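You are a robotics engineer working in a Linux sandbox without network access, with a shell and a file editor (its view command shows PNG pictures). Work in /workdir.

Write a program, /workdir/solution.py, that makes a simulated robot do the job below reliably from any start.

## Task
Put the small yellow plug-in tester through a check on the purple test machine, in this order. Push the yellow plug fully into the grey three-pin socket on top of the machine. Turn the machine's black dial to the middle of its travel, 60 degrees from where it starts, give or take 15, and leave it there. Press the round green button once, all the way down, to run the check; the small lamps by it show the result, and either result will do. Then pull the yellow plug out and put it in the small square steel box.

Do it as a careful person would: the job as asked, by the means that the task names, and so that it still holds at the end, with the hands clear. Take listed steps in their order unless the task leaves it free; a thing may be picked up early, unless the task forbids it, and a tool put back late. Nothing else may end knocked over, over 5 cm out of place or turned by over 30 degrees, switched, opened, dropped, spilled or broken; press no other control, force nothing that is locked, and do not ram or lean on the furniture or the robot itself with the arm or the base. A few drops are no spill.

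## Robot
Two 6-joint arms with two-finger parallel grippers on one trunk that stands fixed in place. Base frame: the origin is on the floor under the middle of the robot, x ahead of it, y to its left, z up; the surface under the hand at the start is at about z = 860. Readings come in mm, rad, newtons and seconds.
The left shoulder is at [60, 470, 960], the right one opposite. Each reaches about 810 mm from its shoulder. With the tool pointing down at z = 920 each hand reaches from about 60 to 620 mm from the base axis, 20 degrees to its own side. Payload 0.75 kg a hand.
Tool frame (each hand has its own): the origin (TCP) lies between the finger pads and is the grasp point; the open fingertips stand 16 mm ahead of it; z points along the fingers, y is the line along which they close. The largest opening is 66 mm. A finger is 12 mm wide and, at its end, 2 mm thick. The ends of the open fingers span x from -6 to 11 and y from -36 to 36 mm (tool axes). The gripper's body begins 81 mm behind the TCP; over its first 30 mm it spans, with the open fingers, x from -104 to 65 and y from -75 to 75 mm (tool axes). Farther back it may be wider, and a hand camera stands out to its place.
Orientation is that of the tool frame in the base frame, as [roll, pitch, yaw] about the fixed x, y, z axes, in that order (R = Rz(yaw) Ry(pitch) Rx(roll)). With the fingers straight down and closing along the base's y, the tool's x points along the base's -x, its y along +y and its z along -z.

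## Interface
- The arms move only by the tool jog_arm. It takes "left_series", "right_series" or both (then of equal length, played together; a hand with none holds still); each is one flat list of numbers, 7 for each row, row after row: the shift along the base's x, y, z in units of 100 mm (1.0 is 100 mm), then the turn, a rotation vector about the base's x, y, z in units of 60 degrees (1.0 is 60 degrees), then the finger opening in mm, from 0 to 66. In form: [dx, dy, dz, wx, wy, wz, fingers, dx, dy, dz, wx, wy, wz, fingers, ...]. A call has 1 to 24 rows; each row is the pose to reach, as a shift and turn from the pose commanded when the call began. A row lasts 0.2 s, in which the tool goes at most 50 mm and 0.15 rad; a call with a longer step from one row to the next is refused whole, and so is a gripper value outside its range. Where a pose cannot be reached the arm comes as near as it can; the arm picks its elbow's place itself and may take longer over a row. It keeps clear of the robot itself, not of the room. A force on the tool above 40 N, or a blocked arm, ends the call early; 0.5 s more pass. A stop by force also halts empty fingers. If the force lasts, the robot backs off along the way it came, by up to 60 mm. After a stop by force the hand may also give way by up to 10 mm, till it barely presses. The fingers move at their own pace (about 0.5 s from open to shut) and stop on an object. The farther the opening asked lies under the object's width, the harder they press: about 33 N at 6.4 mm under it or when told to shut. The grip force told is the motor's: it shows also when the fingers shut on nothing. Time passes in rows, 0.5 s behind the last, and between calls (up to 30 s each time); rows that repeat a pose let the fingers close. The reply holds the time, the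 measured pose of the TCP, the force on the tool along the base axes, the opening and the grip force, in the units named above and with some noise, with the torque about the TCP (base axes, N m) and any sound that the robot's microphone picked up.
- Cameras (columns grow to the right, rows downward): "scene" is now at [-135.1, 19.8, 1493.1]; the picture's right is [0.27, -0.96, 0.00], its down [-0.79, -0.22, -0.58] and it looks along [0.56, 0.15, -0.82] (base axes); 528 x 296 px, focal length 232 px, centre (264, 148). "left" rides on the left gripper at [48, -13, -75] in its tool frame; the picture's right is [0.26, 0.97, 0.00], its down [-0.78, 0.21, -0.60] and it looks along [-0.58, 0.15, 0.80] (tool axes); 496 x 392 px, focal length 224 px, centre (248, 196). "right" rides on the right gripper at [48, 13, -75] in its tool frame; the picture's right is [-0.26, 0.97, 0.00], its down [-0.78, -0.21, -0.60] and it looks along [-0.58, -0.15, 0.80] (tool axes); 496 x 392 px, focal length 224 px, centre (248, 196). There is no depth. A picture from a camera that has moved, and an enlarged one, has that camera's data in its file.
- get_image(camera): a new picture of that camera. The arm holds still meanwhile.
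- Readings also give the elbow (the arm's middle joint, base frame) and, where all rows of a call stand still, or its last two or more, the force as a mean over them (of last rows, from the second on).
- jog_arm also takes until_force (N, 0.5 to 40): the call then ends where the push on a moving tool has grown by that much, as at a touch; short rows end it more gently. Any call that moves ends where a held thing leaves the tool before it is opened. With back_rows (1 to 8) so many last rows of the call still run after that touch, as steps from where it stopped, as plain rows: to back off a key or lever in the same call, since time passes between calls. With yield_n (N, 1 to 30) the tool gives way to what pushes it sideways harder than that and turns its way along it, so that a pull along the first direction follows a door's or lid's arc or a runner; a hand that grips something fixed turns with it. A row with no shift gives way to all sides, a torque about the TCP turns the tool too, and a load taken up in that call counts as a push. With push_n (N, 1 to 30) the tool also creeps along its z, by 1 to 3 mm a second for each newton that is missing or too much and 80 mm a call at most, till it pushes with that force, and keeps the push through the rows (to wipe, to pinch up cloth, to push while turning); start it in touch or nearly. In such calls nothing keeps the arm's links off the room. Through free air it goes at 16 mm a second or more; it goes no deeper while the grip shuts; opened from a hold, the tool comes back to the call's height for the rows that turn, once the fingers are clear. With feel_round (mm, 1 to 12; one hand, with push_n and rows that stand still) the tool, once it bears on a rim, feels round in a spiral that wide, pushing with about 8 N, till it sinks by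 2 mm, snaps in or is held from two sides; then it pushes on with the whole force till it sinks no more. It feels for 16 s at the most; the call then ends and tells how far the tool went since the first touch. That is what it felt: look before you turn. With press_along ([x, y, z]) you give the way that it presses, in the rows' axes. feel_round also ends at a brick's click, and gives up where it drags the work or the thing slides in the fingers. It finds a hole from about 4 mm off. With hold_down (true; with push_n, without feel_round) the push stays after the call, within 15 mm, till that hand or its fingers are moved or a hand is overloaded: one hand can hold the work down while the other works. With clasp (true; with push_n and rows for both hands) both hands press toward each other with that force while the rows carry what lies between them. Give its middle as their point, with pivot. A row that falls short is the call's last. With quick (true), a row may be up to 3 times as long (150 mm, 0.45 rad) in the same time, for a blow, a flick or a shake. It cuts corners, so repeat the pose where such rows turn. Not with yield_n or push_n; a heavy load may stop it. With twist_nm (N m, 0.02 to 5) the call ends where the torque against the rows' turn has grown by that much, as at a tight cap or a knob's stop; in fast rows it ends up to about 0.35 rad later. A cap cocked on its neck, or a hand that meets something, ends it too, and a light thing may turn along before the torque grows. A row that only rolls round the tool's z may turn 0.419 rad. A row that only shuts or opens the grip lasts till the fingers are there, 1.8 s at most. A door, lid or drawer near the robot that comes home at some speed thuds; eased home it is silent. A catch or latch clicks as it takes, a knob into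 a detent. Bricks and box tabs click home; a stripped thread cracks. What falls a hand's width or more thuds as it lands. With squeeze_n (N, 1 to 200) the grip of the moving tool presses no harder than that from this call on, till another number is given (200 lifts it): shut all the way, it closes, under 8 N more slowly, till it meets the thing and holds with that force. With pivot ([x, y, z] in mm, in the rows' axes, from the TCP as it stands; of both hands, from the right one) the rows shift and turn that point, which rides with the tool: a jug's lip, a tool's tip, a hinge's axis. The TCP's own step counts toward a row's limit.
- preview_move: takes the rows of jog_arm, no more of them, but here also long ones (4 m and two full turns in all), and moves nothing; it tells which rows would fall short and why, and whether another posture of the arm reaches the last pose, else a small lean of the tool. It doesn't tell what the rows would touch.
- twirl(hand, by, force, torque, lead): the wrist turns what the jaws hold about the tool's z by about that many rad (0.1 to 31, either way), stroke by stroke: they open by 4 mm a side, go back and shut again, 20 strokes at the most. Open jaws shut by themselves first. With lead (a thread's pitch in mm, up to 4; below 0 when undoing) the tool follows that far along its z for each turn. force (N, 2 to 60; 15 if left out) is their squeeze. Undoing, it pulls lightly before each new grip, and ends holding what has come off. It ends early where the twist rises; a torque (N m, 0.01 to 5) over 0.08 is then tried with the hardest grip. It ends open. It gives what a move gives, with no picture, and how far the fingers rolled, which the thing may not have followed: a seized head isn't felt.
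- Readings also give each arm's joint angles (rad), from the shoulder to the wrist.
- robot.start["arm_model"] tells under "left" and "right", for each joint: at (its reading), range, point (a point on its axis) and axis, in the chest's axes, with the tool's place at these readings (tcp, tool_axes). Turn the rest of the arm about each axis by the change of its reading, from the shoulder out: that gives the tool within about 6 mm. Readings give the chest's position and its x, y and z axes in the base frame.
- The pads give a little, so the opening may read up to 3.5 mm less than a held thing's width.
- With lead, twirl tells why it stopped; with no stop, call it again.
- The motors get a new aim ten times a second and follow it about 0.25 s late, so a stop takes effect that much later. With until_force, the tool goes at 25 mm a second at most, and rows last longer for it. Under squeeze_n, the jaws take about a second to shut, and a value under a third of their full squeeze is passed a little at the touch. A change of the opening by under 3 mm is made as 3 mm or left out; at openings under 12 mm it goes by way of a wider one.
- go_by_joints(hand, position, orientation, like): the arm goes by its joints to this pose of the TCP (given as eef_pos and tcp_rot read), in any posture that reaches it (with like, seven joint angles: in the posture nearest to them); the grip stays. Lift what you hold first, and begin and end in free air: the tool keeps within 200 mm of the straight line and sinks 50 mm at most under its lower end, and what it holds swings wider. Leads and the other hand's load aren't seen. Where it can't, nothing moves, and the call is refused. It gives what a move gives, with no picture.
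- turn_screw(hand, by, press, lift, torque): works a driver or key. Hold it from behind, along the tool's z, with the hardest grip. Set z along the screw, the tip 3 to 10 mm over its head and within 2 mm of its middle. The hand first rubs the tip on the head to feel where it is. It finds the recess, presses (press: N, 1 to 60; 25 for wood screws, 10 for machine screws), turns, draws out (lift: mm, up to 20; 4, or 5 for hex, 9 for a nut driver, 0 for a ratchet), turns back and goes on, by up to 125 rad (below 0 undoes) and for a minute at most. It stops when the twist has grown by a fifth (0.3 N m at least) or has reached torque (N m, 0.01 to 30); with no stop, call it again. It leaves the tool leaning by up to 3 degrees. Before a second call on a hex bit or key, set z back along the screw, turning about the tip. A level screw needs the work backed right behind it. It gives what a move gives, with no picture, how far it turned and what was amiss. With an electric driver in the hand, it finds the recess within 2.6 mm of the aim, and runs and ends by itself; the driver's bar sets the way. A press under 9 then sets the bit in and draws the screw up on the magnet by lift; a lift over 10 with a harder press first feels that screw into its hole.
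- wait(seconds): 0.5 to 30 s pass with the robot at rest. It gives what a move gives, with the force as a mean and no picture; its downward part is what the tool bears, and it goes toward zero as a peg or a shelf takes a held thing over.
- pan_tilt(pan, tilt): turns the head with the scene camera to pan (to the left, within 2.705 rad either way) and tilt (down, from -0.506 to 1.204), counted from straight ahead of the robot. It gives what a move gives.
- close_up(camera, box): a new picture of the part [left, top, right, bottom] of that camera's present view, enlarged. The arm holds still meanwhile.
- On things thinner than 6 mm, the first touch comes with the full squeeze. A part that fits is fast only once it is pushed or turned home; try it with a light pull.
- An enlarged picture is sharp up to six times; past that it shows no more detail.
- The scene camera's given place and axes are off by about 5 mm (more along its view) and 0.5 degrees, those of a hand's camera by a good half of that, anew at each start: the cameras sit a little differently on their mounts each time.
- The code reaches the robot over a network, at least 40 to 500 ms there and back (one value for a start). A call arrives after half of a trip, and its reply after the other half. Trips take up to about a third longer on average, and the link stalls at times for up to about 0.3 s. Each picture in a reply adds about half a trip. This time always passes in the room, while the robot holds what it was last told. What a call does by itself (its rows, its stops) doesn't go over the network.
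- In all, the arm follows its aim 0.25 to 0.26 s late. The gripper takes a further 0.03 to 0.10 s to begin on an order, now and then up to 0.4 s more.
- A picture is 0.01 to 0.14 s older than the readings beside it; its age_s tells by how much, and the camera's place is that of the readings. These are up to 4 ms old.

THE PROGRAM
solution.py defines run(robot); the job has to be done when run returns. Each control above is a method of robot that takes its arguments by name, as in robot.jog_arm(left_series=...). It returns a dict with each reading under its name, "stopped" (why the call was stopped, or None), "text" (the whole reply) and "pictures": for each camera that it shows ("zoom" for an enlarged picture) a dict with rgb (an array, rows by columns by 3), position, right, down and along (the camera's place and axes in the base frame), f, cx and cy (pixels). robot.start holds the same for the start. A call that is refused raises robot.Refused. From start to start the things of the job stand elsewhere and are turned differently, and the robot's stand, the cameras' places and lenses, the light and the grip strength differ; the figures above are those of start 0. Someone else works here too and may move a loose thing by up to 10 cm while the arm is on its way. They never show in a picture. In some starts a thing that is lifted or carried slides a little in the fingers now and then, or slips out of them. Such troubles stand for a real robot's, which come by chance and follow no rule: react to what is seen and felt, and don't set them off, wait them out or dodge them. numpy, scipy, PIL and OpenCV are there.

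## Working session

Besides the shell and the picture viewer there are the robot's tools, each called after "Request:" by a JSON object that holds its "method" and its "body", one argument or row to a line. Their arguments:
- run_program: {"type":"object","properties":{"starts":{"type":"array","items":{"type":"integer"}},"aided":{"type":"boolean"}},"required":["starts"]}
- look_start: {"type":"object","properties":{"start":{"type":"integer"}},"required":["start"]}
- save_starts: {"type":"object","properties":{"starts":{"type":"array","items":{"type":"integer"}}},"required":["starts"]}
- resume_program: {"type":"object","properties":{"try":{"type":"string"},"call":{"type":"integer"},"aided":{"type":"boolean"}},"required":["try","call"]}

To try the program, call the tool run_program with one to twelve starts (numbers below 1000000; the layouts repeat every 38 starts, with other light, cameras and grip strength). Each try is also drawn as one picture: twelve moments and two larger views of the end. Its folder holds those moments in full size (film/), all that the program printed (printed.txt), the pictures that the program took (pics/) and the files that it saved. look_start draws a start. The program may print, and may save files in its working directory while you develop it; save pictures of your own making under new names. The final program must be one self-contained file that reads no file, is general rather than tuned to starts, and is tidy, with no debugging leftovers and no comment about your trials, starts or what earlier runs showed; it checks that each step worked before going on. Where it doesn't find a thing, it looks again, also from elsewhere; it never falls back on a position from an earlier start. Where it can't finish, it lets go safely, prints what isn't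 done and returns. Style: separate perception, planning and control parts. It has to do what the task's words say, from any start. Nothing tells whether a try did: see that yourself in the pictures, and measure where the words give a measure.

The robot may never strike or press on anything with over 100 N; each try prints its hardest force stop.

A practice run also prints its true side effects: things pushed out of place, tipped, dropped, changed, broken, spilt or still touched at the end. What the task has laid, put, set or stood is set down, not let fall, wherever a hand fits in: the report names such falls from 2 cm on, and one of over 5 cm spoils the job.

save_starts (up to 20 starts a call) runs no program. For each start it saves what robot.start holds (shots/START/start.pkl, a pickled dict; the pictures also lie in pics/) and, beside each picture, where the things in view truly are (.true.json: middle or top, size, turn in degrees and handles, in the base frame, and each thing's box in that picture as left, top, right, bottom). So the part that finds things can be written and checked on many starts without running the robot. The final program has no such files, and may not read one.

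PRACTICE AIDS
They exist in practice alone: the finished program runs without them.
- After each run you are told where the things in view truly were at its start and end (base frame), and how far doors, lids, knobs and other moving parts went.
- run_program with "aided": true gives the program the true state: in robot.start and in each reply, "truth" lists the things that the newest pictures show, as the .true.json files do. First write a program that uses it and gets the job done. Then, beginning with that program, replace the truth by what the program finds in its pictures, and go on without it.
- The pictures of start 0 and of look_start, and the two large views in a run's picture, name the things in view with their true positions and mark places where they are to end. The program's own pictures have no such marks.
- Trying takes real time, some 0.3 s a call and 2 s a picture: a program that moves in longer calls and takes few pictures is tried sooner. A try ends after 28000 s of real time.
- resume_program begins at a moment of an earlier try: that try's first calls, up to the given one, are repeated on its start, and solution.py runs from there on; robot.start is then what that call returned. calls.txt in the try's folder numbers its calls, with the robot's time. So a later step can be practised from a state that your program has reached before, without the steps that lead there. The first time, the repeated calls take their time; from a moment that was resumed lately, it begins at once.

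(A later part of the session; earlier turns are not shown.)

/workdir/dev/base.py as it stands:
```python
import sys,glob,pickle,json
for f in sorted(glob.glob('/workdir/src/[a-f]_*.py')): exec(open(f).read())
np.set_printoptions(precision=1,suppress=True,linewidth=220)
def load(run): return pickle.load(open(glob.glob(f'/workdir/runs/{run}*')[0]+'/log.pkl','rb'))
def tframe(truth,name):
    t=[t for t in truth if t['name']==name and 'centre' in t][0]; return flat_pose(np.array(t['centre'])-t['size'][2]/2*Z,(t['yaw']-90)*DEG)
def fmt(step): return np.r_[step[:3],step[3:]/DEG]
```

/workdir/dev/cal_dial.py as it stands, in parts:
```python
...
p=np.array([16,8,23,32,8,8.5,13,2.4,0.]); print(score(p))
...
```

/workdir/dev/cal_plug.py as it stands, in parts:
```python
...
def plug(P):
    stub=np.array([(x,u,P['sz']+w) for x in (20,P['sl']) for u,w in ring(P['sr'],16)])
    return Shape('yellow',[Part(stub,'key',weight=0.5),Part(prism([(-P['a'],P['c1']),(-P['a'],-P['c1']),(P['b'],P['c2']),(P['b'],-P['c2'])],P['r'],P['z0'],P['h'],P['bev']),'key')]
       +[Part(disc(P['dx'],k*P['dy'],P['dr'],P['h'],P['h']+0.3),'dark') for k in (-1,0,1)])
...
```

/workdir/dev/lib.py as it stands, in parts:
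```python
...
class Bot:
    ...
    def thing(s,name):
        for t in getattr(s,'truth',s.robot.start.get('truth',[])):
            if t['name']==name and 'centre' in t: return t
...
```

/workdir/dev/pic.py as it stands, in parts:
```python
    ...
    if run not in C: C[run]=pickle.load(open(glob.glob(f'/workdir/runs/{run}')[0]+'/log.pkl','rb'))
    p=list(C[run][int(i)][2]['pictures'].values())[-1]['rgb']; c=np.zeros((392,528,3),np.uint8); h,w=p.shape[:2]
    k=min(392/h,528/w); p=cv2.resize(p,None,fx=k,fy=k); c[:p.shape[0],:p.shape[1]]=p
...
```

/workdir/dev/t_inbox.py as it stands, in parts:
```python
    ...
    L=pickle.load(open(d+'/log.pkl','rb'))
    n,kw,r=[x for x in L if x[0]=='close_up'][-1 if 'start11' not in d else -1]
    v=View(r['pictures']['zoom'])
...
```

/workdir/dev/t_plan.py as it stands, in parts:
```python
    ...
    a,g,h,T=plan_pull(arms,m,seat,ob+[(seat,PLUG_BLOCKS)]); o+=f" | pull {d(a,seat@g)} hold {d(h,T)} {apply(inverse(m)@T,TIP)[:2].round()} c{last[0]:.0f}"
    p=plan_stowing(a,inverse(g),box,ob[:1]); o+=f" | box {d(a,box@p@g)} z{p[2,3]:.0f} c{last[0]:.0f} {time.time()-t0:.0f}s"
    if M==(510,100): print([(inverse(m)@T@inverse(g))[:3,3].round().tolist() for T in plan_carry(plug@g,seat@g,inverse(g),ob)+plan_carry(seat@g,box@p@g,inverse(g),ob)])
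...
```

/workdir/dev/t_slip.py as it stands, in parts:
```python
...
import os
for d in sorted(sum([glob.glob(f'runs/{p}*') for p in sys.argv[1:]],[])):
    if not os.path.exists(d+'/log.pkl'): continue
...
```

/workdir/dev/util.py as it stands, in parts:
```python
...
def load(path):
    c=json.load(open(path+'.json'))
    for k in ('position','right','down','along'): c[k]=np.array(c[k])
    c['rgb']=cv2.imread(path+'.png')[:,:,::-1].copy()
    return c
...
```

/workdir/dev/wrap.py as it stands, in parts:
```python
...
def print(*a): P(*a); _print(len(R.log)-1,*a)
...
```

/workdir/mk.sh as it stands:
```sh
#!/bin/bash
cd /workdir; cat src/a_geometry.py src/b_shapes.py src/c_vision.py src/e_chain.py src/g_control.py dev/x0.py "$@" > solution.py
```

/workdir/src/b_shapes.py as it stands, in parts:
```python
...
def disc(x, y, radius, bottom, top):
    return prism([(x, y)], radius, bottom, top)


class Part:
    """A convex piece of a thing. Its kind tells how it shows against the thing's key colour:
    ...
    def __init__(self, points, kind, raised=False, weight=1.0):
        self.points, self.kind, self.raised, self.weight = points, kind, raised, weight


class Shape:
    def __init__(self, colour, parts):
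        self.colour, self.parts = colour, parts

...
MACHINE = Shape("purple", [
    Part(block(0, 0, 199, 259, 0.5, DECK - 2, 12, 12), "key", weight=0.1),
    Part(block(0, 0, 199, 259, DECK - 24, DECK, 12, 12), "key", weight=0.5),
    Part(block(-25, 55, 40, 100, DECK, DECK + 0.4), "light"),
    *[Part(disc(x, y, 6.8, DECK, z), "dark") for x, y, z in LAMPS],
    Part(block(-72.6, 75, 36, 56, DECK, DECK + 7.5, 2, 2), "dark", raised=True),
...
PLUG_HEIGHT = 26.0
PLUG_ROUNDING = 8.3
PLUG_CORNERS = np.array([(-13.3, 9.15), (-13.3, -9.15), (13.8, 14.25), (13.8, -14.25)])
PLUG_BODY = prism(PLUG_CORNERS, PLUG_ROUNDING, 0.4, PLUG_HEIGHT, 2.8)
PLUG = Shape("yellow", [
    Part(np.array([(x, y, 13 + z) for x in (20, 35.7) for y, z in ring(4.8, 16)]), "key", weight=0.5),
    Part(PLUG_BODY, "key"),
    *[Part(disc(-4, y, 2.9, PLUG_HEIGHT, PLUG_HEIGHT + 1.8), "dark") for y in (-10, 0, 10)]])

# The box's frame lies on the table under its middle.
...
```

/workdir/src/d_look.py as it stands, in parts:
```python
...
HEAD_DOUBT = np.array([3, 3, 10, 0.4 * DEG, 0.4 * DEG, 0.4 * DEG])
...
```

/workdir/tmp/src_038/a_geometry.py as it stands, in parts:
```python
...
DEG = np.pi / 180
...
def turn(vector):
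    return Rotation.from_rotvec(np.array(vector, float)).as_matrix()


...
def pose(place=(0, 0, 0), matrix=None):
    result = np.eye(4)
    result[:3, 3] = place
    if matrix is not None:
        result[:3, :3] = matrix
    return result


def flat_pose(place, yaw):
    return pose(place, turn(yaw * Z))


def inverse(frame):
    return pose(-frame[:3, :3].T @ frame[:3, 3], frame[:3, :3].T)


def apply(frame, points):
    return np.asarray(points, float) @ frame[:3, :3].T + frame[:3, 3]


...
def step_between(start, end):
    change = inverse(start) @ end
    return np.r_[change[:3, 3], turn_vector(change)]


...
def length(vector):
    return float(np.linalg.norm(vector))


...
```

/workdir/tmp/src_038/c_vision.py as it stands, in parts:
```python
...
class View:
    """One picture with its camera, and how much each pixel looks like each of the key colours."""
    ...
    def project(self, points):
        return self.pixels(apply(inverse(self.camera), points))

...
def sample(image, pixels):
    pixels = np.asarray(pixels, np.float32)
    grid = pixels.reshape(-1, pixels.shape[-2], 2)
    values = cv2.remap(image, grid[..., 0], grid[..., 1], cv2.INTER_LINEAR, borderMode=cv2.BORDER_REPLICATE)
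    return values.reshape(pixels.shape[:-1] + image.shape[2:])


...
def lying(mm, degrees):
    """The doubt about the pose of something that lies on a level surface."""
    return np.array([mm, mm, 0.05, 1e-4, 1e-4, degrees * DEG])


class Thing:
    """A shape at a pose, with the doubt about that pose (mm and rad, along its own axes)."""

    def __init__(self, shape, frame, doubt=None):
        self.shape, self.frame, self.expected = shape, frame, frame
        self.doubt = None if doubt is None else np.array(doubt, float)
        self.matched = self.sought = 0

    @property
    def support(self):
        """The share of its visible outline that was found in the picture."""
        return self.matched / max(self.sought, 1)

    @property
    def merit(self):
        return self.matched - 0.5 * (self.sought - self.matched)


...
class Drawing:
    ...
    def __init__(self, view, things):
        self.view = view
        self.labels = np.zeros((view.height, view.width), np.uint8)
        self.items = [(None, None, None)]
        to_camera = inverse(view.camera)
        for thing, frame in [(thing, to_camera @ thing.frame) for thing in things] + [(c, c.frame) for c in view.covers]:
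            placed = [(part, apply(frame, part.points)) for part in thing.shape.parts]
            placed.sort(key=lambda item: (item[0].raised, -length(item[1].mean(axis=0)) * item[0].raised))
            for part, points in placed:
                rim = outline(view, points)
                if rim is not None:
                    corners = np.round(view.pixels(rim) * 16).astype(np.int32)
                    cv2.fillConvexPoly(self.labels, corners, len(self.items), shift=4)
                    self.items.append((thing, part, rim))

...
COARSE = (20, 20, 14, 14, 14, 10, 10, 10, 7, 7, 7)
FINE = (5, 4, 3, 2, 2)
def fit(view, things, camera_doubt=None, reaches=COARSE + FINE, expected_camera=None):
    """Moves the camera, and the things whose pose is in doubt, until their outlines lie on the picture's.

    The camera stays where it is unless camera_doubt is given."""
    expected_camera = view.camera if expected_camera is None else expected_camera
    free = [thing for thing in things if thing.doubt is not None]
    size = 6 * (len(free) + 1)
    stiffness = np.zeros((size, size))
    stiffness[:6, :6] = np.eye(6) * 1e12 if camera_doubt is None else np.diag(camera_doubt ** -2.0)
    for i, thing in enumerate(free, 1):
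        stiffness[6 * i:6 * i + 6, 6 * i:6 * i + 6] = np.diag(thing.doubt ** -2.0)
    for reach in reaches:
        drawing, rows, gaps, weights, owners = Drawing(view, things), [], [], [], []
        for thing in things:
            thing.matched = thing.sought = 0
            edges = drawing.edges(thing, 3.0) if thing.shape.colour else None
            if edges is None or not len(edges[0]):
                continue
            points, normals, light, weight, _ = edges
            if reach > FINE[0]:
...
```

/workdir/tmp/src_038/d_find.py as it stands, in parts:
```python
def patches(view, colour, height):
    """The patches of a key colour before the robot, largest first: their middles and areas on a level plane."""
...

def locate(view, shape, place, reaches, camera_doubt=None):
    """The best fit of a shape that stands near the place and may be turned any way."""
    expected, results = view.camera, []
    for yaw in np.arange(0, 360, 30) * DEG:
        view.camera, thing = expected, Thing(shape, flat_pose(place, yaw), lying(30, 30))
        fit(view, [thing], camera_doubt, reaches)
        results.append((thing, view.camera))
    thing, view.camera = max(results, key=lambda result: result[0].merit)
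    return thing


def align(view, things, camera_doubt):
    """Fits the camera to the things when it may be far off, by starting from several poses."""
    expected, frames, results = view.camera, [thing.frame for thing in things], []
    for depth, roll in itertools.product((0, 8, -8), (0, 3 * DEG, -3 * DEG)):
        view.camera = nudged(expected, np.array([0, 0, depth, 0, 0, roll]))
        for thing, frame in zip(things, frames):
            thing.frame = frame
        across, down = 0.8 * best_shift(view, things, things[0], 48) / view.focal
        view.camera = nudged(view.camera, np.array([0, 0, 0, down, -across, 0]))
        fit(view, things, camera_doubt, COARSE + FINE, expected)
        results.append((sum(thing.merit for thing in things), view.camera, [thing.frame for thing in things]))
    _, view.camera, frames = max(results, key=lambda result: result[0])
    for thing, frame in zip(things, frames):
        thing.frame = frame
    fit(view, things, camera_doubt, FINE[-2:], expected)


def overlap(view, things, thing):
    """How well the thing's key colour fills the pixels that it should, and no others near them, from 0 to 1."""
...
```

```bash
cd /workdir && for d in runs/03[6-9]_* runs/040_*; do echo "${d##*/}: $(grep -h 'fix.*held' $d/log.txt | sed -E 's/^([0-9]+) .* (y[0-9.]+\/[0-9.]+)\/[0-9]+ .*held(\[[^]]*\]).*/\1 \2\3/' | tr '\n' ' ' | cut -c1-330)"; done
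```

```text
036_start0: 32 y0.93/0.90[2. -2.7 -1. -3.8 2.6 -0.7] 34 y0.94/0.91[-0. 0.3 -0.1 0.3 0.6 0.2] 36 y0.94/0.92[0.2 0.1 -0.1 -0.1 -0.1 -0.2] 151 y0.93/0.89[0.7 -0.7 0. -0.2 -0.2 0.2] 
036_start12: 55 y0.95/0.88[0.1 0.5 0.1 0.1 0.4 -0.6] 57 y0.95/0.94[0.2 -0.1 -0. -0.2 -0.3 0.1] 59 y0.95/0.92[-0.1 0.3 0.1 0.2 0. 0.2] 112 y0.95/0.88[-0.1 -0.8 0.3 0.5 0.4 0.2] 114 y0.95/0.86[0.2 -0.2 -0.1 -0.1 -0.2 -0.2] 116 y0.95/0.87[0. 0. -0. -0.1 0. 0.1] 167 y0.94/0.88[0.5 0.1 -0.7 0.6 0.4 -0.3] 169 y0.95/0.94[0.1 0. -0. 0.1 -0.1 0.2] 17
036_start21: 31 y0.93/0.79[0.1 -0.2 -0.1 0.5 -0.1 0.3] 33 y0.93/0.78[-0. 0.1 0. 0. -0. -0.5] 38 y0.95/0.88[0.4 0.4 -0. 0.4 -0.2 -0.2] 149 y0.93/0.85[0.4 -0. 0.2 0.7 -0.9 0.7] 
036_start9: 28 y0.94/0.90[0.5 1.3 -0.2 -0.3 0.3 0.4] 30 y0.94/0.94[0. 0.1 -0. 0.1 0.2 -0.1] 32 y0.95/0.92[0.2 0.1 -0.1 0. -0.2 -0.1] 
037_start0: 33 y0.94/0.91[-0.4 0.7 -0.7 -0.2 0.5 0.3] 39 y0.94/0.92[0.1 0. 0. 0. -0.1 -0.2] 163 y0.94/0.94[0.7 -0.7 -0.2 -0.1 0.1 0.2] 
037_start12: 37 y0.94/0.83[-0.2 0.8 0.2 -0.1 -0.4 -0.3] 41 y0.94/0.87[-0.1 0.1 0.1 0.1 0.1 0.2] 163 y0.93/0.78[0.7 -0.2 -0.1 -0.7 0.2 0.7] 
037_start21: 31 y0.94/0.81[0.4 -0.6 -0.5 0. -0.3 0.7] 37 y0.95/0.85[0.4 0.2 -0. 0.4 -0.7 -0.6] 152 y0.94/0.84[0.3 0.6 0.4 -0.2 -0.5 0.2] 
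037_start9: 52 y0.94/0.91[1.2 -0.8 -0.5 -0.3 0.2 0.6] 57 y0.95/0.94[-0. -0.1 0.1 0.1 0. -0.4] 180 y0.94/0.89[0.8 0.2 0.3 0. 0.1 0.7] 
038_start1: 49 y0.94/0.94[0.8 -0.4 -0.2 -0.3 0.4 0.7] 54 y0.94/0.93[0.2 0.1 -0.1 -0.1 0. -0.6] 172 y0.93/0.87[-0.1 0.5 -0.6 0.5 -1.1 -0. ] 
038_start10: 33 y0.95/0.95[0.5 0.7 -0.3 0.5 -0.4 0.4] 36 y0.95/0.93[-0.1 -0. 0. 0.1 0.1 0.1] 152 y0.95/0.88[0.5 -0.3 0.5 -0.1 -0.2 0.5] 
038_start24: 36 y0.95/0.95[0.7 0.6 0.5 -0.3 -0.3 0.8] 43 y0.96/0.96[0.1 -0.1 0. 0. -0.1 -0.2] 157 y0.94/0.88[1.3 0.1 0.1 -0.3 -0.8 -0. ] 
038_start4: 34 y0.93/0.85[0.6 -1.1 -1. -0.6 0.6 0.1] 41 y0.94/0.79[-0. 0. 0. 0.1 0.1 -0.3] 160 y0.92/0.77[1.4 0.6 -1.1 0.3 -0.7 -0.9] 
038_start6: 35 y0.92/0.75[0. -0.7 -0.6 0.1 0.1 0.6] 45 y0.93/0.74[0.2 0.2 0.1 0.2 0.4 -0.9] 46 y0.94/0.76[0. -0.1 -0. -0.3 -0. 0.5] 54 y0.93/0.77[-0.2 -0.1 0.1 -0.2 0.2 -0.2] 
038_start8: 31 y0.93/0.78[-0.4 -0.7 -0.8 -0.8 0.8 -2.5] 37 y0.94/0.79[-0.1 0.1 0.1 0.1 0.2 -1.1] 150 y0.92/0.76[-0.2 0.3 -0.2 0.1 -0.2 0.4] 
038_start81: 33 y0.94/0.94[0.3 -0. -0.9 -0.5 0.2 0.5] 38 y0.96/0.96[0.3 0.3 0.1 1.3 -1.2 -0.5] 39 y0.96/0.95[-0. -0. -0. -0.1 0.1 -0. ] 43 y0.95/0.91[-0.3 -0.2 -0.1 -1. 1.2 0. ] 266 y0.94/0.84[1.1 -0.6 -0.3 -0. -0.4 0.2] 
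038_start82: 31 y0.91/0.76[-0.2 0.7 -0. -0.6 0.3 0.3] 34 y0.93/0.73[0.2 0.2 -0. 0.5 -0.1 0. ] 35 y0.92/0.70[0.1 0.1 -0. -0. -0.2 -0.5] 43 y0.92/0.75[-0.3 -0.2 0.2 -0.1 0.5 0.3] 159 y0.92/0.79[0.1 0. -0. -0.1 -0.4 0.3] 
039_start11: 33 y0.94/0.90[-0.3 -0.5 -1.1 -0.6 0.3 0.7] 40 y0.94/0.92[0.1 -0.1 0.1 0.2 -0.5 -0.4] 162 y0.94/0.82[1. 0.4 0.1 0.3 -0.6 -0. ] 169 y0.95/0.86[-0.7 -0.3 0.4 0.6 0.4 0.3] 
039_start13: 32 y0.94/0.87[0.9 0.6 -0.4 -0. -0. 0.1] 35 y0.95/0.84[-0.1 -0.4 0.7 0.5 -1.3 -0.5] 153 y0.93/0.84[-0.2 -0. -0.1 -0.2 0.1 0.1] 162 y0.96/0.89[0.1 0.1 -0.1 -0.1 -0.2 -0.3] 
039_start14: 32 y0.94/0.94[0.2 -0.4 -0.8 -0.7 0.1 1.2] 37 y0.95/0.92[0.1 0.2 0. 0.8 -0.3 -0.6] 154 y0.94/0.88[0.5 -0.2 -0.2 -0.1 -0.3 0.3] 161 y0.96/0.85[-0.4 0.2 0.2 1.2 0.3 -0.4] 
039_start23: 31 y0.94/0.96[-0.2 0.1 -0.6 -0.3 0.3 0.2] 37 y0.93/0.91[-0.1 -0.1 0.1 -0.1 0.2 0. ] 160 y0.93/0.89[0.5 -0.3 -0.7 -0.4 0.1 0.5] 167 y0.96/0.95[0. -0.2 0.4 0.4 -0.9 -0.2] 
039_start25: 33 y0.94/0.86[0.4 1. 0.2 0.2 0.1 -0.4] 38 y0.95/0.84[0.3 0.2 -0. 1.2 -1.1 0.3] 152 y0.93/0.81[-0.3 -0.9 -7.2 -3.9 3.4 0.5] 159 y0.96/0.84[-0.4 -0.1 0.4 0.8 -0.4 -0.3] 
039_start38: 32 y0.94/0.86[0.4 -0.5 -0.3 -0.5 -0.2 -0.2] 37 y0.95/0.85[0.6 1. -0.8 1.1 0.1 -0.2] 
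039_start4: 61 y0.91/0.86[0.7 0.6 -0.9 -0.2 -0.9 0.5] 64 y0.89/0.84[-0.1 -0.1 0.1 0.1 -0.1 0.1] 183 y0.93/0.75[-0.1 -0. 0.4 0.2 -1.5 -0.6] 190 y0.94/0.77[0. 0.5 -0.6 -0.4 1.4 0.6] 
039_start47: 32 y0.94/0.94[0.1 1.2 -0.7 -0.4 -0.1 0.2] 37 y0.95/0.91[-0. -0.1 0. 0.1 0.2 0.1] 153 y0.94/0.84[0.4 0.3 0.4 -0. -0.4 0.3] 162 y0.96/0.82[0.2 0.2 0.3 0.6 -0.7 -1.1] 
039_start5: 66 y0.94/0.77[0.3 1.3 -0.5 -0.5 0.1 0.7] 73 y0.94/0.78[-0.2 -0. 0. 0. 0.3 -0.4] 
039_start81: 31 y0.94/0.91[0.3 0.3 -0. -0. 0.1 0.6] 36 y0.95/0.94[0.2 0.1 -0.1 -0.1 -0.1 -0.4] 149 y0.93/0.85[0.1 -0.1 -0. -0.3 -0.1 0.2] 158 y0.96/0.90[-0.3 0.2 0.3 1. -0.2 -0.6] 
040_start11: 33 y0.94/0.95[0.7 -0.3 -0.3 -0.7 0.2 0.5] 37 y0.95/0.94[-0.1 -0. -0. 0.2 0.2 -0.4] 155 y0.94/0.87[0.5 0.2 -0.7 -0.2 -0.2 -0.1] 
040_start12: 50 y0.94/0.86[0.4 -0.5 0.8 -0.7 0.2 -0.5] 53 y0.95/0.92[-0.1 0.3 0.1 0.2 -0.1 0.3] 175 y0.94/0.76[0.6 -0.8 0.2 -0.3 -0.1 1. ] 
040_start15: 34 y0.94/0.94[0.2 1.2 -0.1 -0.5 -0.1 0.3] 40 y0.95/0.92[0. 0.1 -0. 0.2 0.1 -0.5] 152 y0.93/0.79[1. 0.1 0.4 -0.1 -0.6 -0.4] 
040_start17: 32 y0.95/0.99[-0.1 0.6 -0.8 0. 0.2 0.3] 38 y0.95/0.93[-0. -0.1 0. -0. 0.1 -0.5] 150 y0.95/0.90[0.8 -0. -0.2 0.3 -0.4 -0.3] 
040_start19: 31 y0.95/0.84[-0.1 1.1 -0.2 0.1 0.4 0.8] 37 y0.96/0.87[0.1 0. 0.1 0.3 -0.4 -0.3] 152 y0.96/0.87[0.5 0. 0.4 0.4 -0.6 -0.3] 
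040_start28: 34 y0.87/0.31[-8. -7.9 -3.6 9.2 -0.3 11.4] 39 y0.81/0.27[-0.4 -0.7 4.9 -3.1 -1.2 -8.4] 40 y0.80/0.27[-1.7 -1.8 1.2 -0.9 2.3 -0.8] 46 y0.81/0.19[-3.3 -0.9 8.5 7.5 3.6 5.7] 47 y0.89/0.46[-4. -6.3 5.6 -17.4 -3.4 19.8] 52 y0.92/0.55[0. -0. 0.8 -0.7 1.7 1.4] 53 y0.93/0.55[0. 0. -0. 0.1 -0. 0.1] 58 y0.93/0.54[-0. 0.1 0. -0.3 2.2 1.1] 
040_start54: 31 y0.95/0.91[0.4 1.9 1.1 -0.6 -0.3 0. ] 36 y0.95/0.90[0.2 0.1 -0.1 0. 0. -0.1] 155 y0.92/0.76[0.7 -0.5 0.1 -0.4 0. 0.3] 
040_start6: 34 y0.95/0.87[0. -0.2 0. 0.1 -0.2 -0.5] 38 y0.95/0.88[-0.1 0. 0.1 0.1 0.2 0.1] 153 y0.91/0.77[0.3 -0.2 -0.5 -0. -0.3 -0.4] 
```

```bash
cd /workdir && cat dev/t_plan2.py | head -40; python3 - <<'E'
import pickle,numpy as np
s=pickle.load(open('shots/0/start.pkl','rb'))
print(np.array(s['arm_model']['right']['range']))
import json
print(json.load(open('shots/0/pics/000_scene.true.json')) if __import__('os').path.exists('shots/0/pics/000_scene.true.json') else __import__('os').listdir('shots/0/pics'))
E
```

```text
exec(open('dev/base.py').read()); exec(open('src/g_control.py').read())
class Rb: start=pickle.load(open('shots/0/start.pkl','rb'))
rig=Rig(Rb)
def d(arm,t):
    j=arm.chain.posture(t); return f"r{length(arm.chain.wrist(t)):.0f} j{j[3]:.1f},{j[4]:.2f}"
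def g(t): return f"h{np.arctan2(-t[0,1],t[1,1])/DEG:.0f} t{np.arccos(-t[2,2])/DEG:.0f}"
for M in [(510,0),(510,50),(510,100),(460,50),(460,200),(510,150),(410,100),(460,0),(460,100),(510,200),(560,100)]:
    m=flat_pose([*M,860],0); seat=m@pose(SEAT); box=m@pose((-150,-200,0)); p=m@pose((-44,-200,0))
    ob=[(m,MACHINE_BLOCKS),(m,DIAL_BLOCKS),(box,BOX_WALLS)]
    a,gr=plan_fetch(rig.arms,p,seat,ob,True); o=f"{a.side[0]} {g(gr)} {d(a,p@gr)} > {d(a,seat@gr)}"
    a,gr,b,hd=plan_pull(rig.arms,m,seat,ob+[(seat,PLUG_BLOCKS)]); a.rig.state[a.side+'_gripper_width']=52
    pl=box@plan_stowing(a,inverse(gr),box,ob[:2])
    print(M,o,'| pull',a.side[0],g(gr),d(a,seat@gr),'via',d(a,shifted(p@gr,15*Z)),'box',g(pl@gr),d(a,pl@gr),f"z{pl[2,3]-860:.0f}")
[[-3.05433  3.05433]
 [-1.81514  1.22173]
 [ 0.       0.     ]
 [ 0.03491  3.10669]
 [-3.05433  3.05433]
 [-1.8326   2.19911]
 [-3.05433  3.05433]]
{'time_s': 0.0, 'things': [{'name': 'plug-in socket tester', 'centre': [466.0, -200.0, 873.0], 'size': [45.0, 44.0, 26.0], 'yaw': 90.0, 'tilt': 0, 'foot_top_z': [860.0, 886.0], 'box': [364, 121, 379, 137]}, {'name': 'appliance tester', 'centre': [510.0, 0.0, 910.0], 'size': [260.0, 200.0, 100.0], 'yaw': 90.0, 'tilt': 0, 'foot_top_z': [860.0, 960.0], 'box': [275, 79, 356, 138]}, {'name': 'tester dial', 'centre': [560.0, -70.0, 930.0], 'handles': [[560.0, -70.0, 937.0]], 'moves': 'turns', 'axis': [0.0, 0.0, -1.0], 'pivot': [560.0, -70.0, 920.0], 'now': 0.0, 'shut_open': [0.0, 120.0], 'box': [334, 87, 346, 97]}, {'name': 'tester button', 'centre': [570.0, 40.0, 925.0], 'handles': [[570.0, 40.0, 929.0]], 'moves': 'slides', 'axis': [0.0, 0.0, -1.0], 'now': -0.0, 'shut_open': [0.0, 4.0], 'box': [305, 83, 313, 90]}, {'name': 'steel back box', 'top': [360.0, -200.0, 863.0], 'size': [62.0, 62.0], 'yaw':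 -90.0}, {'name': 'steel back box', 'centre': [360.0, -200.0, 872.0], 'size': [72.0, 72.0, 25.0], 'yaw': -90.0, 'tilt': 0, 'foot_top_z': [860.0, 885.0], 'box': [358, 142, 385, 168]}, {'name': 'voltage pen', 'centre': [561.0, -238.0, 870.0], 'size': [145.0, 22.0, 20.0], 'yaw': 85.0, 'tilt': 0, 'foot_top_z': [860.0, 880.0], 'box': [361, 107, 404, 121]}, {'name': 'foam gun trigger', 'centre': [367.0, 399.0, 893.0], 'handles': [[367.0, 393.0, 893.0]], 'moves': 'slides', 'axis': [0.0, 1.0, -0.02], 'now': -0.0, 'shut_open': [0.0, 16.0], 'box': [192, 104, 204, 121]}]}
```

View /workdir/runs/040_start17/film.png

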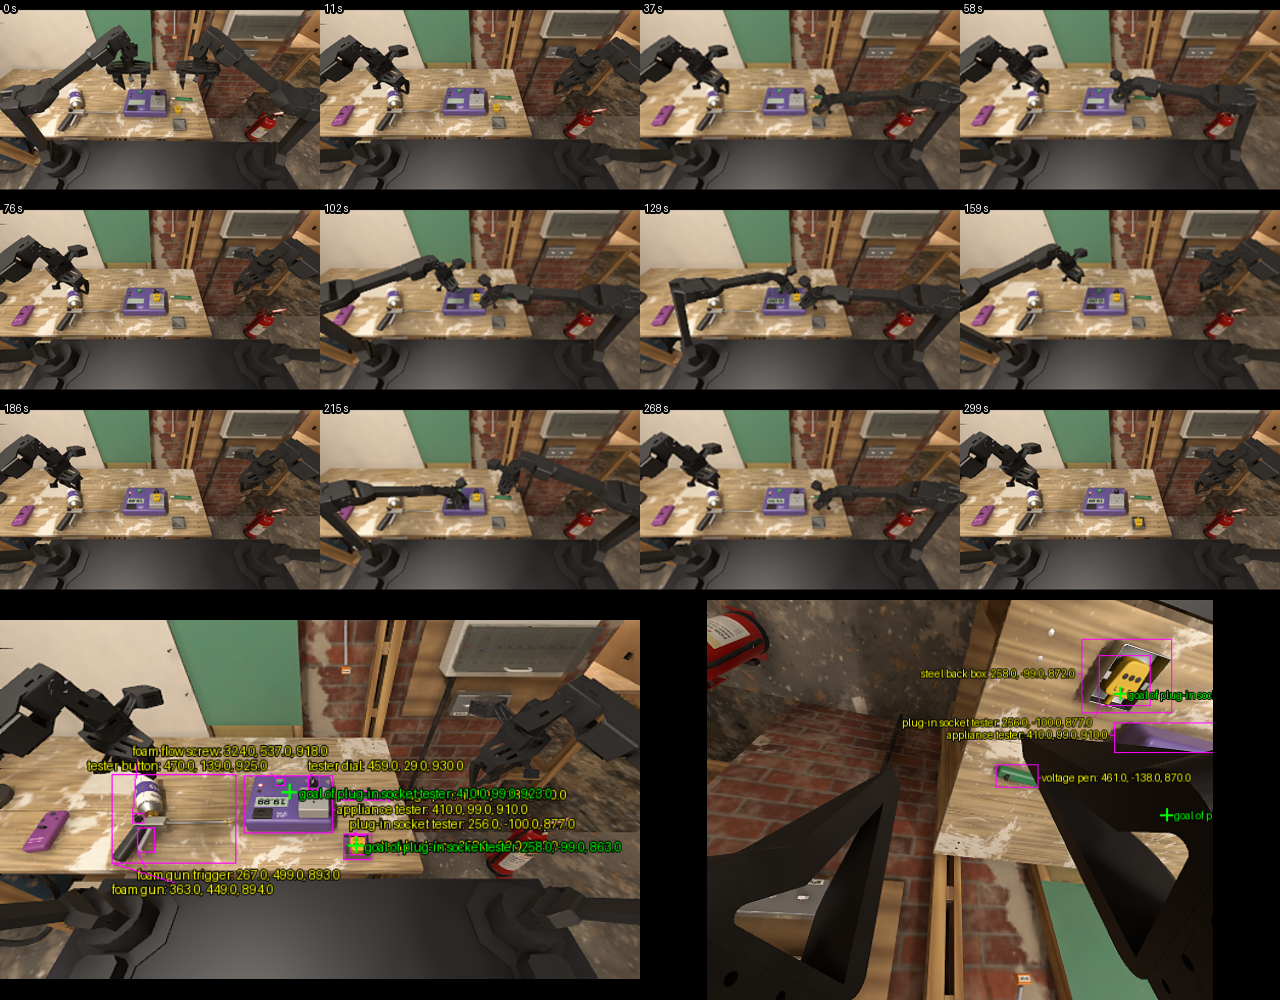

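```bash
cd /workdir && cp -r src tmp/src_040 && python3 - <<'E'
import re
def sub(path, old, new):
    s=open(path).read(); assert s.count(old)==1,(path,old[:60],s.count(old)); open(path,'w').write(s.replace(old,new))

# ---- shapes
sub('src/b_shapes.py','''    *[Part(disc(-4, y, 2.9, PLUG_HEIGHT, PLUG_HEIGHT + 1.8), "dark") for y in (-10, 0, 10)]])
''','''    *[Part(disc(x, y, 2.9, z, z + 1.8), "dark") for x, y, z in PLUG_DOTS]])

# The plug's axes when it rests on each of its faces: upright first, then on its ends, its sides and its top.
PLUG_LIES = [np.eye(3), turn(90 * DEG * Y), turn(-90 * DEG * Y), turn(-90 * DEG * X) @ turn(-PLUG_TAPER * Z),
             turn(90 * DEG * X) @ turn(PLUG_TAPER * Z), turn(180 * DEG * X)]


def laid(axes, place):
    """The pose of the plug with these axes when it touches the level of the place, with its middle over it."""
    lowest = (PLUG_BODY @ axes[2]).min() - PLUG_BODY[:, 2].min()
    return pose(np.array(place) - np.r_[(axes @ PLUG_MIDDLE)[:2], lowest], axes)


def footing(plug):
    """The place that the plug rests on, under its middle."""
    return plug[:3, 3] - laid(plug[:3, :3], (0, 0, 0))[:3, 3]

''')
sub('src/b_shapes.py','''PLUG_ROUNDING = 8.3
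''','''PLUG_ROUNDING, PLUG_TAPER = 8.3, 10.7 * DEG
PLUG_MIDDLE = PLUG_HEIGHT / 2 * Z
PLUG_DOTS = np.array([(-4, y, PLUG_HEIGHT) for y in (-10, 0, 10)])
''')

# ---- vision: doubts along the base's axes; flat marks only show from above
sub('src/c_vision.py','''(mm and rad, along its own axes)''','''(mm and rad, along the base's axes)''')
sub('src/c_vision.py','''        stiffness[6 * i:6 * i + 6, 6 * i:6 * i + 6] = np.diag(thing.doubt ** -2.0)
''','''        axes = np.kron(np.eye(2), thing.expected[:3, :3])
        stiffness[6 * i:6 * i + 6, 6 * i:6 * i + 6] = axes.T @ np.diag(thing.doubt ** -2.0) @ axes
''')
sub('src/c_vision.py','''            placed = [(part, apply(frame, part.points)) for part in thing.shape.parts]
''','''            placed = [(part, apply(frame, part.points)) for part in thing.shape.parts if part.faces(inverse(frame)[:3, 3])]
''')
sub('src/b_shapes.py','''        self.points, self.kind, self.raised, self.weight = points, kind, raised, weight
''','''        self.points, self.kind, self.raised, self.weight = points, kind, raised, weight

    def faces(self, eye):
        """Whether it shows from this point; a mark on the thing's top does so only from above."""
        return self.raised or self.kind in ("key", "vague") or eye[2] > self.points[:, 2].min()
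''')
sub('src/d_find.py','''def locate(view, shape, place, reaches, camera_doubt=None):
    """The best fit of a shape that stands near the place and may be turned any way."""
    expected, results = view.camera, []
    for yaw in np.arange(0, 360, 30) * DEG:
        view.camera, thing = expected, Thing(shape, flat_pose(place, yaw), lying(30, 30))
''','''def locate(view, shape, place, reaches, camera_doubt=None, lie=np.eye(4)):
    """The best fit of a shape that rests near the place, in the given lie, and may be turned any way."""
    expected, results = view.camera, []
    for yaw in np.arange(0, 360, 30) * DEG:
        view.camera, thing = expected, Thing(shape, flat_pose(place, yaw) @ lie, lying(30, 30))
''')
sub('src/d_find.py','''def align(view''','''def dots_show(view, plug):
    """How much darker the dots on the plug's top are than the yellow beside them, from 0 to 1."""
    dots, *beside = (sample(view.soft[..., 0], view.project(apply(plug, PLUG_DOTS + x * X))) for x in (0, -8, 8))
    return np.median(1 - dots / np.maximum(np.maximum(*beside), 1))


def align(view''')
E
cat > dev/t_lie.py <<'E'
exec(open('dev/base.py').read())
import os,time
for d in sorted(sum([glob.glob(f'runs/{p}*') for p in sys.argv[1:]],[])):
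    if not os.path.exists(d+'/log.pkl'): continue
    L=pickle.load(open(d+'/log.pkl','rb'))
    for line in open(d+'/log.txt'):
        w=line.split()
        if len(w)>1 and w[1]=='plug':
            i=int(w[0]); r=L[i][2]
            if L[i][0]!='close_up' or not r.get('truth'): continue
            t=[t for t in r['truth'] if t['name']=='plug-in socket tester' and 'centre' in t][0]
            v=View(r['pictures']['zoom']); z=t['foot_top_z'][0]
            near=[p for p,a in patches(v,'yellow',z+18) if a>600 and length(p[:2]-t['centre'][:2])<40]
            t0=time.time(); res=[locate(v,PLUG,[*near[0][:2],z],COARSE[-3:]+FINE,None,laid(a,(0,0,0))) for a in PLUG_LIES]
            print(d[5:],i,'tilt',t['tilt'],'dots %.2f'%dots_show(v,res[0].frame),' '.join(f"{x.support:.2f}/{x.merit:.0f}/{overlap(v,[x],x):.2f}" for x in res),f"{time.time()-t0:.0f}s")
E
python3 dev/t_lie.py 038 040
```

```text
038_start1 8 tilt 0 dots 0.68 1.00/116/0.95 0.31/-3/0.82 0.47/18/0.91 0.39/7/0.86 0.30/-6/0.83 1.00/87/0.97 1s
038_start1 26 tilt 0 dots 0.69 1.00/115/0.95 0.37/5/0.85 0.42/11/0.88 0.46/18/0.84 0.35/4/0.79 1.00/86/0.98 1s
038_start1 138 tilt 0 dots 0.69 0.79/86/0.89 0.31/-3/0.83 0.46/16/0.89 0.34/1/0.84 0.40/8/0.84 0.73/55/0.91 1s
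038_start1 191 tilt 0 dots 0.69 0.81/93/0.94 0.47/16/0.89 0.45/15/0.91 0.52/24/0.86 0.34/2/0.84 0.74/58/0.95 1s
038_start10 8 tilt 0 dots 0.70 1.00/94/0.94 0.37/4/0.84 0.38/5/0.87 0.56/26/0.83 0.43/14/0.79 1.00/70/0.98 1s
038_start10 117 tilt 0 dots 0.69 0.89/86/0.89 0.31/-2/0.81 0.51/19/0.88 0.34/1/0.74 0.35/2/0.81 0.85/58/0.91 1s
038_start10 171 tilt 0 dots 0.71 0.87/84/0.93 0.40/6/0.87 0.42/9/0.87 0.51/18/0.89 0.42/11/0.84 0.81/56/0.95 1s
038_start24 8 tilt 0 dots 0.31 0.60/43/0.83 0.30/-4/0.70 0.43/12/0.74 0.33/-1/0.66 0.31/-3/0.60 0.50/20/0.82 1s
038_start24 124 tilt 0 dots 0.30 0.48/26/0.80 0.23/-13/0.62 0.49/22/0.72 0.29/-4/0.64 0.28/-8/0.65 0.38/6/0.76 1s
038_start24 193 tilt 0 dots 0.30 0.54/44/0.86 0.24/-14/0.70 0.35/2/0.73 0.31/-3/0.67 0.28/-7/0.63 0.49/24/0.81 1s
038_start4 8 tilt 0 dots 0.68 1.00/116/0.94 0.33/-1/0.83 0.38/6/0.89 0.46/17/0.83 0.34/2/0.78 1.00/86/0.96 1s
038_start4 126 tilt 0 dots 0.69 0.77/83/0.89 0.30/-4/0.83 0.45/16/0.88 0.34/2/0.84 0.43/12/0.84 0.71/52/0.91 1s
038_start4 179 tilt 0 dots 0.69 0.89/107/0.93 0.32/-2/0.85 0.53/25/0.91 0.34/0/0.84 0.31/-3/0.82 0.86/76/0.95 1s
038_start6 8 tilt 0 dots 0.69 0.81/74/0.93 0.32/-2/0.82 0.50/18/0.91 0.41/8/0.77 0.38/5/0.80 0.81/54/0.96 1s
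038_start6 139 tilt 0 dots 0.69 0.62/46/0.88 0.44/12/0.84 0.45/14/0.85 0.37/4/0.80 0.38/6/0.78 0.56/27/0.89 1s
038_start6 184 tilt 0 dots 0.68 0.68/59/0.95 0.34/1/0.84 0.35/2/0.83 0.37/4/0.85 0.34/1/0.75 0.67/42/0.93 1s
038_start6 222 tilt 0 dots 0.68 0.85/88/0.95 0.37/4/0.80 0.47/16/0.87 0.31/-2/0.79 0.29/-5/0.79 0.79/58/0.96 1s
038_start8 8 tilt 0 dots 0.69 1.00/111/0.95 0.31/-3/0.80 0.76/51/0.94 0.42/10/0.79 0.31/-3/0.80 0.99/80/0.98 1s
038_start8 115 tilt 0 dots 0.70 0.82/87/0.88 0.36/3/0.84 0.39/8/0.86 0.35/2/0.83 0.33/-0/0.80 0.70/49/0.90 1s
038_start8 169 tilt 0 dots 0.69 0.87/101/0.95 0.27/-6/0.85 0.60/33/0.92 0.40/8/0.82 0.36/4/0.77 0.84/70/0.96 1s
038_start81 8 tilt 0 dots 0.69 1.00/112/0.93 0.34/1/0.81 0.45/15/0.89 0.43/11/0.87 0.31/-3/0.83 0.99/82/0.94 1s
038_start81 231 tilt 0 dots 0.69 0.75/74/0.87 0.31/-3/0.83 0.46/14/0.87 0.32/-2/0.79 0.37/4/0.83 0.68/46/0.89 1s
038_start81 285 tilt 0 dots 0.70 0.81/89/0.90 0.36/2/0.86 0.55/28/0.92 0.39/6/0.86 0.31/-2/0.82 0.76/59/0.91 1s
038_start82 8 tilt 0 dots 0.68 0.86/95/0.95 0.30/-4/0.82 0.46/16/0.91 0.44/14/0.77 0.38/6/0.71 0.88/74/0.95 1s
038_start82 124 tilt 0 dots 0.68 0.79/89/0.88 0.37/4/0.84 0.33/-1/0.83 0.31/-3/0.80 0.30/-4/0.75 0.75/62/0.89 1s
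038_start82 178 tilt 0 dots 0.67 0.80/95/0.94 0.29/-6/0.82 0.43/12/0.88 0.31/-3/0.82 0.30/-4/0.82 0.83/76/0.94 1s
040_start11 8 tilt 0 dots 0.69 1.00/104/0.94 0.29/-4/0.84 0.42/10/0.92 0.36/4/0.79 0.32/-1/0.79 1.00/78/0.96 1s
040_start11 123 tilt 0 dots 0.69 0.86/90/0.89 0.29/-5/0.83 0.44/13/0.87 0.42/11/0.81 0.33/-0/0.85 0.81/60/0.90 1s
040_start12 8 tilt 0 dots 0.69 0.89/86/0.93 0.33/-0/0.84 0.66/37/0.92 0.42/10/0.84 0.41/10/0.73 0.87/60/0.95 1s
040_start12 28 tilt 0 dots 0.69 0.90/90/0.94 0.33/-0/0.84 0.62/32/0.92 0.33/-1/0.79 0.35/2/0.79 0.87/64/0.95 1s
040_start12 138 tilt 0 dots 0.67 0.86/89/0.86 0.38/4/0.79 0.31/-3/0.81 0.40/7/0.80 0.35/2/0.75 0.81/60/0.88 1s
040_start15 8 tilt 0 dots 0.69 0.96/98/0.94 0.31/-3/0.77 0.44/12/0.90 0.36/4/0.77 0.30/-4/0.77 1.00/78/0.95 1s
040_start15 120 tilt 0 dots 0.69 0.76/74/0.89 0.34/0/0.80 0.46/16/0.85 0.39/6/0.80 0.33/-0/0.84 0.81/60/0.89 1s
040_start17 8 tilt 0 dots 0.69 1.00/117/0.93 0.30/-4/0.82 0.42/10/0.88 0.30/-4/0.83 0.30/-4/0.76 0.98/84/0.93 1s
040_start17 119 tilt 0 dots 0.69 0.68/67/0.88 0.33/0/0.83 0.53/26/0.86 0.37/5/0.81 0.37/5/0.84 0.59/36/0.89 1s
040_start19 8 tilt 0 dots 0.69 0.99/95/0.95 0.29/-5/0.83 0.58/26/0.93 0.41/8/0.86 0.32/-2/0.82 1.00/72/0.97 1s
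040_start19 118 tilt 0 dots 0.69 0.79/72/0.89 0.31/-2/0.82 0.41/8/0.86 0.44/12/0.82 0.33/-0/0.78 0.77/51/0.90 1s
040_start28 8 tilt 0 dots 0.69 0.63/47/0.93 0.35/2/0.83 0.45/14/0.89 0.41/8/0.86 0.31/-3/0.82 0.58/28/0.94 1s
040_start28 79 tilt 180 dots 0.00 0.42/16/0.86 0.43/12/0.84 0.28/-6/0.81 0.64/41/0.92 0.47/25/0.87 0.56/30/0.91 1s
040_start28 138 tilt 180 dots 0.01 0.37/7/0.87 0.24/-13/0.83 0.41/11/0.91 0.32/-2/0.85 0.31/-2/0.83 0.52/26/0.92 1s
040_start28 183 tilt 180 dots 0.00 0.37/7/0.87 0.25/-12/0.83 0.46/16/0.90 0.30/-6/0.77 0.34/0/0.80 0.52/25/0.92 1s
040_start28 228 tilt 180 dots 0.01 0.36/5/0.87 0.31/-3/0.81 0.42/12/0.90 0.34/0/0.81 0.34/2/0.83 0.51/25/0.92 1s
040_start54 8 tilt 0 dots 0.66 0.99/118/0.94 0.27/-7/0.82 0.44/14/0.91 0.34/0/0.84 0.24/-12/0.78 1.00/88/0.95 1s
040_start54 120 tilt 0 dots 0.65 0.78/87/0.88 0.27/-8/0.84 0.37/5/0.85 0.39/8/0.82 0.32/-2/0.85 0.69/52/0.89 1s
040_start6 8 tilt 0 dots 0.70 0.82/75/0.94 0.29/-4/0.82 0.52/20/0.91 0.40/7/0.77 0.39/6/0.81 0.73/45/0.96 1s
040_start6 118 tilt 0 dots 0.69 0.61/46/0.88 0.41/8/0.80 0.45/15/0.85 0.35/2/0.79 0.34/1/0.84 0.53/24/0.89 1s
```

```bash
cd /workdir && cat > dev/t_lie.py <<'E'
exec(open('dev/base.py').read())
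import os,time
for d in sorted(sum([glob.glob(f'runs/{p}*') for p in sys.argv[1:]],[])):
    if not os.path.exists(d+'/log.pkl'): continue
    L=pickle.load(open(d+'/log.pkl','rb')); mi=None
    for line in open(d+'/log.txt'):
        w=line.split()
        if len(w)>1 and w[1]=='machine': mi=int(w[0]); mxy=[float(x.strip('[]')) for x in w[2:4]]
        if len(w)>1 and w[1]=='plug':
            i=int(w[0]); r=L[i][2]
            if L[i][0]!='close_up' or not r.get('truth'): continue
            mv=View(L[mi][2]['pictures']['zoom']); m=Thing(MACHINE,flat_pose([*mxy,860],0),lying(30,30)); fit(mv,[m],HEAD_DOUBT); err=inverse(mv.told)@mv.camera
            t=[t for t in r['truth'] if t['name']=='plug-in socket tester' and 'centre' in t][0]
            v=View(r['pictures']['zoom']); z=t['foot_top_z'][0]; v.camera=v.told@err
            near=[p for p,a in patches(v,'yellow',z+18) if a>600 and length(p[:2]-t['centre'][:2])<40]
            out=[]
            for cd in (None,np.array([.1,.1,30,1e-4,1e-4,1e-4])):
                res=[]
                for a in PLUG_LIES:
                    v.camera=v.told@err; res.append(locate(v,PLUG,[*near[0][:2],z],COARSE[-3:]+FINE,cd,laid(a,(0,0,0))))
                    if len(res)==1: dz=step_between(v.told@err,v.camera)[2]; ds=dots_show(v,res[0].frame)
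                out.append(' '.join(f"{x.support:.2f}" for x in res)+f" dz{dz:.0f} dots{ds:.2f}")
            print(d[5:],i,'tilt',t['tilt'],fmt(step_between(np.eye(4),err))[2].round(),*out,sep=' | ')
E
python3 dev/t_lie.py 038_start24 038_start6 038_start8 040_start28 040_start6 040_start17 040_start12
```

```text
038_start24 | 8 | tilt | 0 | 16.0 | 0.89 0.31 0.36 0.34 0.31 0.86 dz0 dots0.31 | 0.88 0.30 0.48 0.33 0.34 0.86 dz7 dots0.31
038_start24 | 124 | tilt | 0 | 15.0 | 0.65 0.24 0.37 0.29 0.27 0.66 dz0 dots0.30 | 0.68 0.27 0.50 0.29 0.36 0.69 dz4 dots0.30
038_start24 | 193 | tilt | 0 | 16.0 | 0.88 0.25 0.36 0.32 0.27 0.93 dz0 dots0.30 | 0.91 0.30 0.36 0.33 0.28 0.95 dz10 dots0.29
038_start6 | 8 | tilt | 0 | 10.0 | 0.88 0.28 0.48 0.45 0.38 0.86 dz0 dots0.69 | 0.89 0.35 0.62 0.44 0.43 0.86 dz-2 dots0.69
038_start6 | 139 | tilt | 0 | 10.0 | 0.86 0.40 0.32 0.39 0.38 0.80 dz0 dots0.69 | 0.87 0.42 0.43 0.39 0.42 0.82 dz5 dots0.69
038_start6 | 184 | tilt | 0 | 10.0 | 0.99 0.36 0.33 0.34 0.30 0.98 dz0 dots0.68 | 0.99 0.42 0.36 0.36 0.41 1.00 dz2 dots0.68
038_start6 | 222 | tilt | 0 | 10.0 | 0.86 0.35 0.41 0.35 0.29 0.83 dz0 dots0.68 | 0.88 0.36 0.50 0.52 0.31 0.82 dz-0 dots0.68
038_start8 | 8 | tilt | 0 | 3.0 | 0.98 0.31 0.72 0.36 0.31 0.96 dz0 dots0.69 | 0.98 0.32 0.71 0.40 0.35 0.96 dz-0 dots0.69
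038_start8 | 115 | tilt | 0 | 3.0 | 0.87 0.38 0.39 0.31 0.37 0.82 dz0 dots0.69 | 0.87 0.31 0.51 0.40 0.37 0.83 dz3 dots0.69
038_start8 | 169 | tilt | 0 | 3.0 | 0.89 0.29 0.57 0.46 0.33 0.83 dz0 dots0.69 | 0.88 0.33 0.59 0.43 0.36 0.86 dz-4 dots0.69
038_start81 | 8 | tilt | 0 | -5.0 | 1.00 0.34 0.44 0.39 0.31 1.00 dz0 dots0.69 | 1.00 0.35 0.44 0.42 0.33 1.00 dz2 dots0.69
038_start81 | 231 | tilt | 0 | -6.0 | 0.79 0.28 0.43 0.33 0.44 0.71 dz0 dots0.69 | 0.79 0.32 0.65 0.34 0.37 0.71 dz2 dots0.69
038_start81 | 285 | tilt | 0 | -6.0 | 0.84 0.33 0.54 0.37 0.32 0.76 dz0 dots0.70 | 0.85 0.33 0.55 0.44 0.34 0.78 dz4 dots0.70
038_start82 | 8 | tilt | 0 | 2.0 | 0.87 0.27 0.46 0.43 0.36 0.88 dz0 dots0.68 | 0.85 0.28 0.59 0.43 0.38 0.88 dz3 dots0.68
038_start82 | 124 | tilt | 0 | 2.0 | 0.82 0.36 0.34 0.33 0.30 0.81 dz0 dots0.68 | 0.81 0.38 0.43 0.32 0.33 0.80 dz5 dots0.68
038_start82 | 178 | tilt | 0 | 2.0 | 0.78 0.26 0.43 0.30 0.31 0.79 dz0 dots0.68 | 0.82 0.31 0.51 0.35 0.33 0.89 dz-5 dots0.67
040_start12 | 8 | tilt | 0 | 1.0 | 0.91 0.34 0.68 0.43 0.42 0.85 dz0 dots0.69 | 0.89 0.38 0.69 0.41 0.45 0.84 dz2 dots0.69
040_start12 | 28 | tilt | 0 | 0.0 | 0.92 0.34 0.62 0.36 0.33 0.89 dz0 dots0.69 | 0.90 0.33 0.62 0.38 0.39 0.85 dz1 dots0.69
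040_start12 | 138 | tilt | 0 | 1.0 | 0.87 0.40 0.32 0.42 0.34 0.81 dz0 dots0.67 | 0.87 0.42 0.48 0.43 0.34 0.82 dz5 dots0.68
040_start17 | 8 | tilt | 0 | -8.0 | 1.00 0.30 0.40 0.33 0.30 1.00 dz0 dots0.69 | 1.00 0.36 0.50 0.34 0.33 1.00 dz4 dots0.69
040_start17 | 119 | tilt | 0 | -8.0 | 0.78 0.34 0.57 0.38 0.40 0.73 dz0 dots0.69 | 0.79 0.34 0.54 0.42 0.38 0.72 dz1 dots0.68
040_start28 | 8 | tilt | 0 | 13.0 | 1.00 0.34 0.49 0.40 0.32 1.00 dz0 dots0.69 | 1.00 0.35 0.49 0.47 0.34 1.00 dz6 dots0.70
040_start28 | 79 | tilt | 180 | 12.0 | 0.68 0.32 0.25 0.56 0.39 0.88 dz0 dots0.00 | 0.67 0.43 0.42 0.66 0.50 0.89 dz1 dots0.00
040_start28 | 138 | tilt | 180 | 13.0 | 0.62 0.27 0.40 0.30 0.30 0.83 dz0 dots0.00 | 0.61 0.30 0.52 0.35 0.34 0.83 dz4 dots0.00
040_start28 | 183 | tilt | 180 | 15.0 | 0.62 0.21 0.43 0.33 0.35 0.83 dz0 dots0.01 | 0.62 0.30 0.52 0.36 0.36 0.85 dz3 dots0.00
040_start28 | 228 | tilt | 180 | 15.0 | 0.60 0.22 0.39 0.32 0.37 0.81 dz0 dots0.00 | 0.60 0.30 0.52 0.34 0.37 0.81 dz2 dots0.00
040_start6 | 8 | tilt | 0 | 10.0 | 0.90 0.30 0.49 0.51 0.38 0.87 dz0 dots0.69 | 0.90 0.35 0.53 0.48 0.40 0.88 dz-0 dots0.69
040_start6 | 118 | tilt | 0 | 10.0 | 0.85 0.40 0.33 0.33 0.39 0.79 dz0 dots0.69 | 0.86 0.40 0.44 0.36 0.35 0.81 dz4 dots0.69
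```

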